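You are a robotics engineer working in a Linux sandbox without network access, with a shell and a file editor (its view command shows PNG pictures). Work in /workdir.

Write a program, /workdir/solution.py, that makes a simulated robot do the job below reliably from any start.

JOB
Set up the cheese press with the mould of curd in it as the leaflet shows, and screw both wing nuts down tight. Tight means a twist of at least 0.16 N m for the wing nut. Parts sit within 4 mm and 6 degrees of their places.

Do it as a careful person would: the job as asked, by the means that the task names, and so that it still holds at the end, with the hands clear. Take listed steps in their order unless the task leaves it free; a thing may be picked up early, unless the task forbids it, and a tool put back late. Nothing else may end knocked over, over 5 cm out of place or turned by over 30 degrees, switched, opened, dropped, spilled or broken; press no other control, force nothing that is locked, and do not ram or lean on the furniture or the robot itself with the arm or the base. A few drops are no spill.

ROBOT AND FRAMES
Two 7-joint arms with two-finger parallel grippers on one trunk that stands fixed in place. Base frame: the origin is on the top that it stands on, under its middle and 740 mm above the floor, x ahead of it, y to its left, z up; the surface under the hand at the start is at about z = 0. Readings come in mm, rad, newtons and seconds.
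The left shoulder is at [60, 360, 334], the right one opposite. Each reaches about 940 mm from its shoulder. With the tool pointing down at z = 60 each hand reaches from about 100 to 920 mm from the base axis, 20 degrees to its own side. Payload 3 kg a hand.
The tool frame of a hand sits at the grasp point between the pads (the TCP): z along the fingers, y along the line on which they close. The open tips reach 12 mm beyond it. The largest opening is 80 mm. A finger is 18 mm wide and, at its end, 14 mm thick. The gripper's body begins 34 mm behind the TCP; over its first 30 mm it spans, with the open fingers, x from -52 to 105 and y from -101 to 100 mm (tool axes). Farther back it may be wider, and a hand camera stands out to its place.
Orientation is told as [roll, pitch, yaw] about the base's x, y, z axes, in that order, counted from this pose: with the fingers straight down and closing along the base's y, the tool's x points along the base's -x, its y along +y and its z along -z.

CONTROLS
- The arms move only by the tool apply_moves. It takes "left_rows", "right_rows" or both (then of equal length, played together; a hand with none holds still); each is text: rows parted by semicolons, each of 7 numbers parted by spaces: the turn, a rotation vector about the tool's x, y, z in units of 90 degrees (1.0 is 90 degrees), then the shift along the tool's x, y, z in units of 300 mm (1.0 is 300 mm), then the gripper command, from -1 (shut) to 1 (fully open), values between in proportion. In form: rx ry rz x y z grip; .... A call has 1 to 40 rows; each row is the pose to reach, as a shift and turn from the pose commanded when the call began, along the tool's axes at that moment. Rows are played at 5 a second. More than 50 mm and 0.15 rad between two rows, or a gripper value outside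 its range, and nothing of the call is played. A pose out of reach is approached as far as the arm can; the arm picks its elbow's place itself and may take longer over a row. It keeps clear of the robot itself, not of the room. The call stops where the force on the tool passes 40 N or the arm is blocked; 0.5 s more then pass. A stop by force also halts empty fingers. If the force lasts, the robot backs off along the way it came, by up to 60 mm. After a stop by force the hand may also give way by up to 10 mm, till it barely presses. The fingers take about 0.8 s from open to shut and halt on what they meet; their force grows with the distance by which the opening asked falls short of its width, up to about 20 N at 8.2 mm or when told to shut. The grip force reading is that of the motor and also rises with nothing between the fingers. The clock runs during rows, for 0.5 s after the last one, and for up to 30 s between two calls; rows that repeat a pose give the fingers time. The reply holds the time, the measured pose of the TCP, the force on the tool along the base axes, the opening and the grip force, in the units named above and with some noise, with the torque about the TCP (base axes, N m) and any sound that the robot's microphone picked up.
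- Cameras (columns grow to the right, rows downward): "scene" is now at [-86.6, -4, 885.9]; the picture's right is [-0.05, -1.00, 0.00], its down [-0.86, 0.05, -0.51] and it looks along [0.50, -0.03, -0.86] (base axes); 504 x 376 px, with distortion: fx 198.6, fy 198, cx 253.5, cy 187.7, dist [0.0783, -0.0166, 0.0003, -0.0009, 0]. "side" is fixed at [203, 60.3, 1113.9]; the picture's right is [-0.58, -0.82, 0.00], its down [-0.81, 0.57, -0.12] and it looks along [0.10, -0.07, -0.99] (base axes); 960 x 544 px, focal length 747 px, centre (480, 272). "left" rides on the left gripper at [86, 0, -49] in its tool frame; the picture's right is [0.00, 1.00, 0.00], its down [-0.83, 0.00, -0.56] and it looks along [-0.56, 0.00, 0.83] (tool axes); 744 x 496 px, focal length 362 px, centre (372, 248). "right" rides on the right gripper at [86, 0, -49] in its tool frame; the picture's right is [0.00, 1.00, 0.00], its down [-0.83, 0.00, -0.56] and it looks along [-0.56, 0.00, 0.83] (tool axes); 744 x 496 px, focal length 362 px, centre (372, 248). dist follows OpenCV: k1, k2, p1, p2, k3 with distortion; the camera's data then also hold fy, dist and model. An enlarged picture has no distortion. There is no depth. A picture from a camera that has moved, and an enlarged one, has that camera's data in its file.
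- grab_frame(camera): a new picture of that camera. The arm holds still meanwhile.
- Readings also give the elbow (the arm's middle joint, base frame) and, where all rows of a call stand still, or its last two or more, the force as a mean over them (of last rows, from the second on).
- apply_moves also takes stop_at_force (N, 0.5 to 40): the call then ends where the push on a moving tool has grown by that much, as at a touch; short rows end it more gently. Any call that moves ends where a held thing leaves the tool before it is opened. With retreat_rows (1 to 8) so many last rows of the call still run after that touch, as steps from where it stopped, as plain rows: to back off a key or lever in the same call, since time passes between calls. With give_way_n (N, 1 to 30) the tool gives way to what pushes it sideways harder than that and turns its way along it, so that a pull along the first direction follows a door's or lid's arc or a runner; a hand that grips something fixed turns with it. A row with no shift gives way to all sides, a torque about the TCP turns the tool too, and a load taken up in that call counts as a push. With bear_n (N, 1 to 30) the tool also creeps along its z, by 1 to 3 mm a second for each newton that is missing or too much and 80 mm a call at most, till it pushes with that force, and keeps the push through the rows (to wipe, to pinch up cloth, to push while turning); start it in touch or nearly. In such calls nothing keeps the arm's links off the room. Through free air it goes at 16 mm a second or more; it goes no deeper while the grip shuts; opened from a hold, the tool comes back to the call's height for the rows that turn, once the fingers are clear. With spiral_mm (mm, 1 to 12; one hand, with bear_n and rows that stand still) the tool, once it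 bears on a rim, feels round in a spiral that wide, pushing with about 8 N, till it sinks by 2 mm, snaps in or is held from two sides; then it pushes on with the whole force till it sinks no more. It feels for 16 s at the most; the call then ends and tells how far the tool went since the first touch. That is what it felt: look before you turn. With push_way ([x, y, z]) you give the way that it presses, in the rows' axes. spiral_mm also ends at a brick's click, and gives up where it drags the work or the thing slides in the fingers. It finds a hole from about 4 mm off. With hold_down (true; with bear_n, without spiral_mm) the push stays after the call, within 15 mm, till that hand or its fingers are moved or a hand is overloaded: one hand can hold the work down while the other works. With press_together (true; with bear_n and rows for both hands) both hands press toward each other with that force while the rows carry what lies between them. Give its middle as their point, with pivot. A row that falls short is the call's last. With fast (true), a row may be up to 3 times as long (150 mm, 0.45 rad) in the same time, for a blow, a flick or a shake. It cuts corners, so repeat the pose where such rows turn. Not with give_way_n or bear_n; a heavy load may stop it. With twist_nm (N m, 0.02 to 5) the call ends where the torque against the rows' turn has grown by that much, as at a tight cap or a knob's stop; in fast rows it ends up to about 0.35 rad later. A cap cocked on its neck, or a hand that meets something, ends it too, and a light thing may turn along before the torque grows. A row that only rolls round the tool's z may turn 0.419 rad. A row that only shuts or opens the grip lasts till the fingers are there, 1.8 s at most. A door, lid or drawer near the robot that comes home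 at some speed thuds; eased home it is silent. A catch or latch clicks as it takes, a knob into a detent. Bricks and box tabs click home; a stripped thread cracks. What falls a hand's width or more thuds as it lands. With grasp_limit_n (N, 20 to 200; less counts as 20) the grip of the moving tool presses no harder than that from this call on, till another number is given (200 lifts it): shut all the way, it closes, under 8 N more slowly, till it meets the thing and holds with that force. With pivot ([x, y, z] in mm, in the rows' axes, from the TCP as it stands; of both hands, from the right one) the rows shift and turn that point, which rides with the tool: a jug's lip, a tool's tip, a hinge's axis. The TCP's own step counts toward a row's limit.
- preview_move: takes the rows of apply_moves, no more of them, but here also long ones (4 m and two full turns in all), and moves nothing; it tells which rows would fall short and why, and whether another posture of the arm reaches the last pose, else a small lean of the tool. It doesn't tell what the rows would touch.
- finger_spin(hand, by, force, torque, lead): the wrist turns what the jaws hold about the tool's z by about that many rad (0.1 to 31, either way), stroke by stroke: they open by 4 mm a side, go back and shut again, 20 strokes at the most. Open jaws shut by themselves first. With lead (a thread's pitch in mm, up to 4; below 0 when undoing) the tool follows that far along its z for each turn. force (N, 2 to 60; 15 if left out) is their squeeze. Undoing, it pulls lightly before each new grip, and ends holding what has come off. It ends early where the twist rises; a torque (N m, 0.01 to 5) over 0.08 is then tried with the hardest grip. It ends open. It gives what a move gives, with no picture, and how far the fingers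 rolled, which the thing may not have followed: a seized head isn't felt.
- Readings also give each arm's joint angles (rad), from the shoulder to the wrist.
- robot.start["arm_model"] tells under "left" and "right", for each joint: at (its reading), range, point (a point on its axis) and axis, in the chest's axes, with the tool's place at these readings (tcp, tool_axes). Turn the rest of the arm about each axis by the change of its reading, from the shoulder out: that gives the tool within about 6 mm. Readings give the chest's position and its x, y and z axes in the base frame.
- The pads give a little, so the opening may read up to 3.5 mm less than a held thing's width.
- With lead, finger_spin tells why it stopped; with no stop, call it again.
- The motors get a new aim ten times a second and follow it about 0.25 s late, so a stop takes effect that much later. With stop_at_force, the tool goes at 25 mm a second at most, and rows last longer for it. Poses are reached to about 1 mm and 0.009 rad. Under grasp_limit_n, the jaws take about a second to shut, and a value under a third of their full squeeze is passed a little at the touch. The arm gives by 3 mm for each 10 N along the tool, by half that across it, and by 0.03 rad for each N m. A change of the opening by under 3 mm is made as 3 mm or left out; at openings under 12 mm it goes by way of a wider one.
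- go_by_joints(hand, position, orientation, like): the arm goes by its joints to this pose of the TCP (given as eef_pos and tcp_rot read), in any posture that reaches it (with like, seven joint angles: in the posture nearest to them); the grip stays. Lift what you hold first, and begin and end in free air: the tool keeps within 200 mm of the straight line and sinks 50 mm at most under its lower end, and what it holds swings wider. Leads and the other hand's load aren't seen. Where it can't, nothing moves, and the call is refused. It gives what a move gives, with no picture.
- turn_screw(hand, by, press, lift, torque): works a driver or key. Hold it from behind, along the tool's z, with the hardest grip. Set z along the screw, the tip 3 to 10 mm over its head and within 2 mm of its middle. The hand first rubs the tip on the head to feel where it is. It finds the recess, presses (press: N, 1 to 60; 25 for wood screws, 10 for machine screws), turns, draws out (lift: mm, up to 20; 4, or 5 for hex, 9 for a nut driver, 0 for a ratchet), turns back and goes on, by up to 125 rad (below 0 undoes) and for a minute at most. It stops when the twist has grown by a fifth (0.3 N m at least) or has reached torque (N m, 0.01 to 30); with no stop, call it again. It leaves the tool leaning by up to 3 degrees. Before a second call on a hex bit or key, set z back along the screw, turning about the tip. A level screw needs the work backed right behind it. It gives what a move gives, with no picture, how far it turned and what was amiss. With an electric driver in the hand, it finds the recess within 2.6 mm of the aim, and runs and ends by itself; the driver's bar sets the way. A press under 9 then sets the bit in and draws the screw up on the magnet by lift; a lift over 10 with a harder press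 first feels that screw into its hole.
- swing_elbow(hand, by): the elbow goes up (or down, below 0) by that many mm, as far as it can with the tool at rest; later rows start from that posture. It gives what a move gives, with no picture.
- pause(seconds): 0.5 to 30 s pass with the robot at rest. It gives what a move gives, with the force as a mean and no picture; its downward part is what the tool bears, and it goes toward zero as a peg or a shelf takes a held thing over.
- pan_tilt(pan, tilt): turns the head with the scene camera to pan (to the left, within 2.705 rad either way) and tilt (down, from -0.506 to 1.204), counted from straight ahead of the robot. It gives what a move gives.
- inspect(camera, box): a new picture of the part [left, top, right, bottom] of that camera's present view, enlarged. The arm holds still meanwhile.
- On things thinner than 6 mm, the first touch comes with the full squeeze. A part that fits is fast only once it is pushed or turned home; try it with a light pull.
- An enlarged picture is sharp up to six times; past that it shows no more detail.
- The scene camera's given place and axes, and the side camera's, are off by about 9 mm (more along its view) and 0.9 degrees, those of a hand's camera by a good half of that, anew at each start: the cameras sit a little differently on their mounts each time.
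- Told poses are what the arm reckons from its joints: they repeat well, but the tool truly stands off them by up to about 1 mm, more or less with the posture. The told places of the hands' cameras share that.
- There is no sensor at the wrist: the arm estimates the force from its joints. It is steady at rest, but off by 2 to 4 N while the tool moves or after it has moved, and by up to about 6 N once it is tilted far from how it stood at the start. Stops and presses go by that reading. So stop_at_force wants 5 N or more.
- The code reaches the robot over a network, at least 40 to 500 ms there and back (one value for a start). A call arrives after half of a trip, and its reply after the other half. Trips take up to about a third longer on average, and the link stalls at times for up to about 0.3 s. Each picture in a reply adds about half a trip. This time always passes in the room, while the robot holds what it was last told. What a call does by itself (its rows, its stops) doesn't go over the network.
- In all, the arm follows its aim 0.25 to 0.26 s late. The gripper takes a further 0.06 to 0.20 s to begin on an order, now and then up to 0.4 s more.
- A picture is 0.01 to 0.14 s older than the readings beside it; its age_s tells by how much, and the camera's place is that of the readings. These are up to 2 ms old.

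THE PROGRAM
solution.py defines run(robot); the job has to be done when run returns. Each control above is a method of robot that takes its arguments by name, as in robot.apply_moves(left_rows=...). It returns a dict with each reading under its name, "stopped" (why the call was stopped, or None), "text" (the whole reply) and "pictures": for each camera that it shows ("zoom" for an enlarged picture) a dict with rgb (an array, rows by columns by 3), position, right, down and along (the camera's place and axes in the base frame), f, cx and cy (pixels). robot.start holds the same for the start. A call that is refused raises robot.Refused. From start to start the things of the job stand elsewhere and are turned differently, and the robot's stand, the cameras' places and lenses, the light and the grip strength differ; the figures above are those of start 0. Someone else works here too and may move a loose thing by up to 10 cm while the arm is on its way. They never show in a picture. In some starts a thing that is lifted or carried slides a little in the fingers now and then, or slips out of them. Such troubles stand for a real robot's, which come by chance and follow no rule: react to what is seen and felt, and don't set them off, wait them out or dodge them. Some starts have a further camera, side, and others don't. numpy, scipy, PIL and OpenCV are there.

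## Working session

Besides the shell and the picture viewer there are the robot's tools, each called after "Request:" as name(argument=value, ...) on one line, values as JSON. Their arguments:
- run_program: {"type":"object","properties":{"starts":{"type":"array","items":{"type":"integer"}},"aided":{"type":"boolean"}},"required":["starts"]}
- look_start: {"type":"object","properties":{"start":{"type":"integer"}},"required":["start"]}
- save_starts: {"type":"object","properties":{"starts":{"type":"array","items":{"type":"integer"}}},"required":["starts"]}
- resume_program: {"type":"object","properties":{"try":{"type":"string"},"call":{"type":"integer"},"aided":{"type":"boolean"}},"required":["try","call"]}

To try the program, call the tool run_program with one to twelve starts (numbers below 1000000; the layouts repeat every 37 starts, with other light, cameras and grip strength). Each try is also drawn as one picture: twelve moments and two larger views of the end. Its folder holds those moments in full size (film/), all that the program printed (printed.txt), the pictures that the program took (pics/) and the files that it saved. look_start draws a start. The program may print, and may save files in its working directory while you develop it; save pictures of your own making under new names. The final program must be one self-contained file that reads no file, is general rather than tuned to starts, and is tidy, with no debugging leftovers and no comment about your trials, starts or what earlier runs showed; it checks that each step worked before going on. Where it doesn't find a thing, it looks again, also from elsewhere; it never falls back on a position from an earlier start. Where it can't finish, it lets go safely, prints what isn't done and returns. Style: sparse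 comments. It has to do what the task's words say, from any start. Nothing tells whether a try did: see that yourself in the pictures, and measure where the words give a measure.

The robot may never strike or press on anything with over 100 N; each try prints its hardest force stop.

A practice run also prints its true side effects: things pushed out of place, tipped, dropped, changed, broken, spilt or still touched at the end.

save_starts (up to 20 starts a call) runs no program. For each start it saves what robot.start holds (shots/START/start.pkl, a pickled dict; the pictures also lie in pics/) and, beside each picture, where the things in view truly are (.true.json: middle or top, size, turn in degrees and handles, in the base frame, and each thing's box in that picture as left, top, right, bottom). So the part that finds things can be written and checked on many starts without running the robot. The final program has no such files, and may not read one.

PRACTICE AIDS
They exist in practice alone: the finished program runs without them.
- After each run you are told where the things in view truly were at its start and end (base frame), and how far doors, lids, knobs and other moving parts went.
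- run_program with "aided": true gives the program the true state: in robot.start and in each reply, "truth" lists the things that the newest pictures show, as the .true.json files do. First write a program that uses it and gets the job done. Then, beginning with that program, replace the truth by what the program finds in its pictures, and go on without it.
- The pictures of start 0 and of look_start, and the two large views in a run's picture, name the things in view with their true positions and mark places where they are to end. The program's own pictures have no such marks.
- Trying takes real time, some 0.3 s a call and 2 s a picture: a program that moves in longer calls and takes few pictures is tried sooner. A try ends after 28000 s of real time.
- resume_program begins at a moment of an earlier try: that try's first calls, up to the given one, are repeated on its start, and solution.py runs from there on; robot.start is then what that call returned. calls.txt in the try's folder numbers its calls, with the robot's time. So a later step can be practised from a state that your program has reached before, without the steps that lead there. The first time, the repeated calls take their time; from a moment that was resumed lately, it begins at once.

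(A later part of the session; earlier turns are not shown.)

View /workdir/v/m.png

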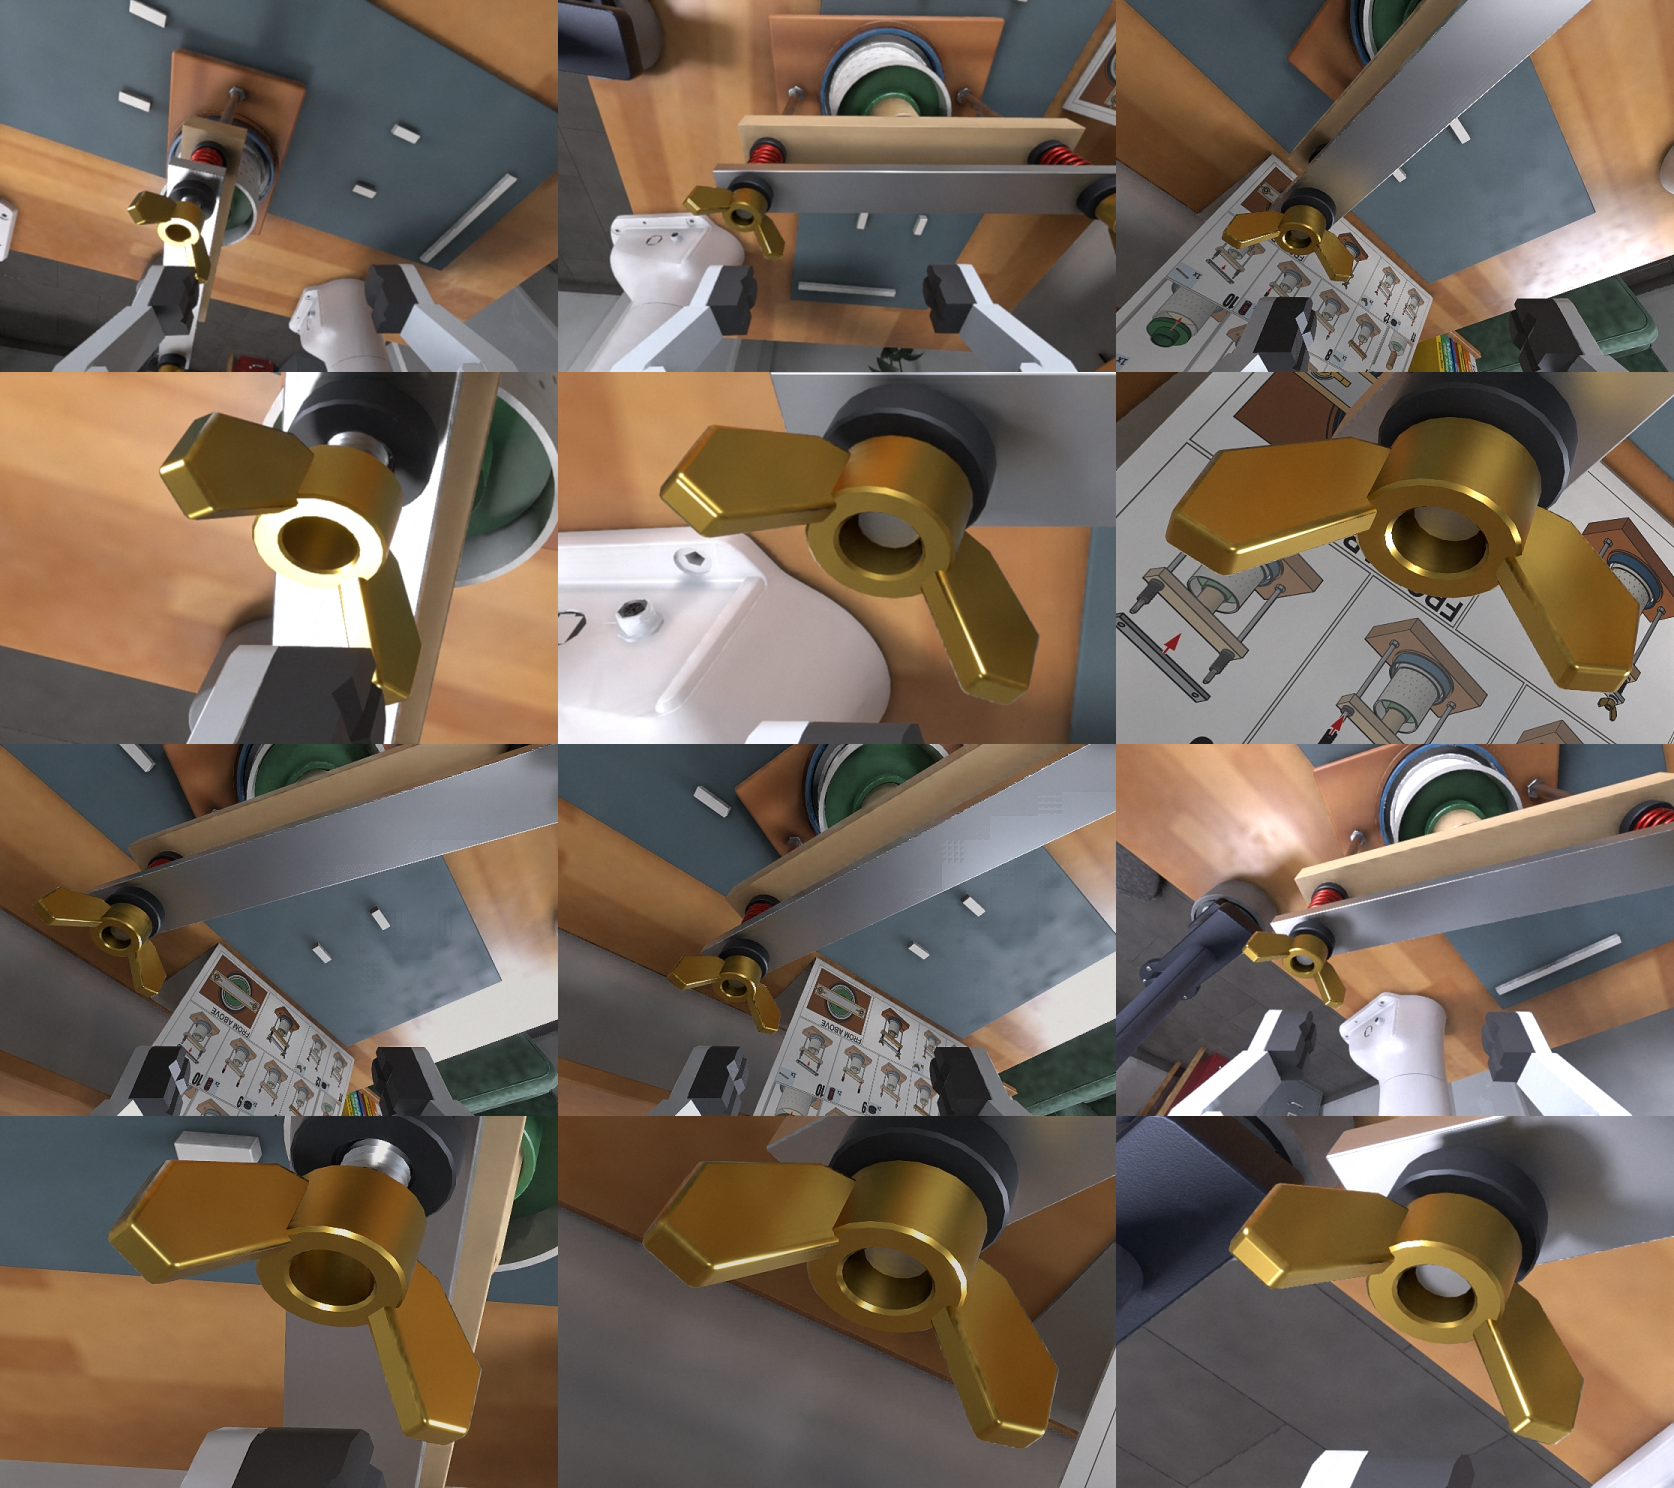

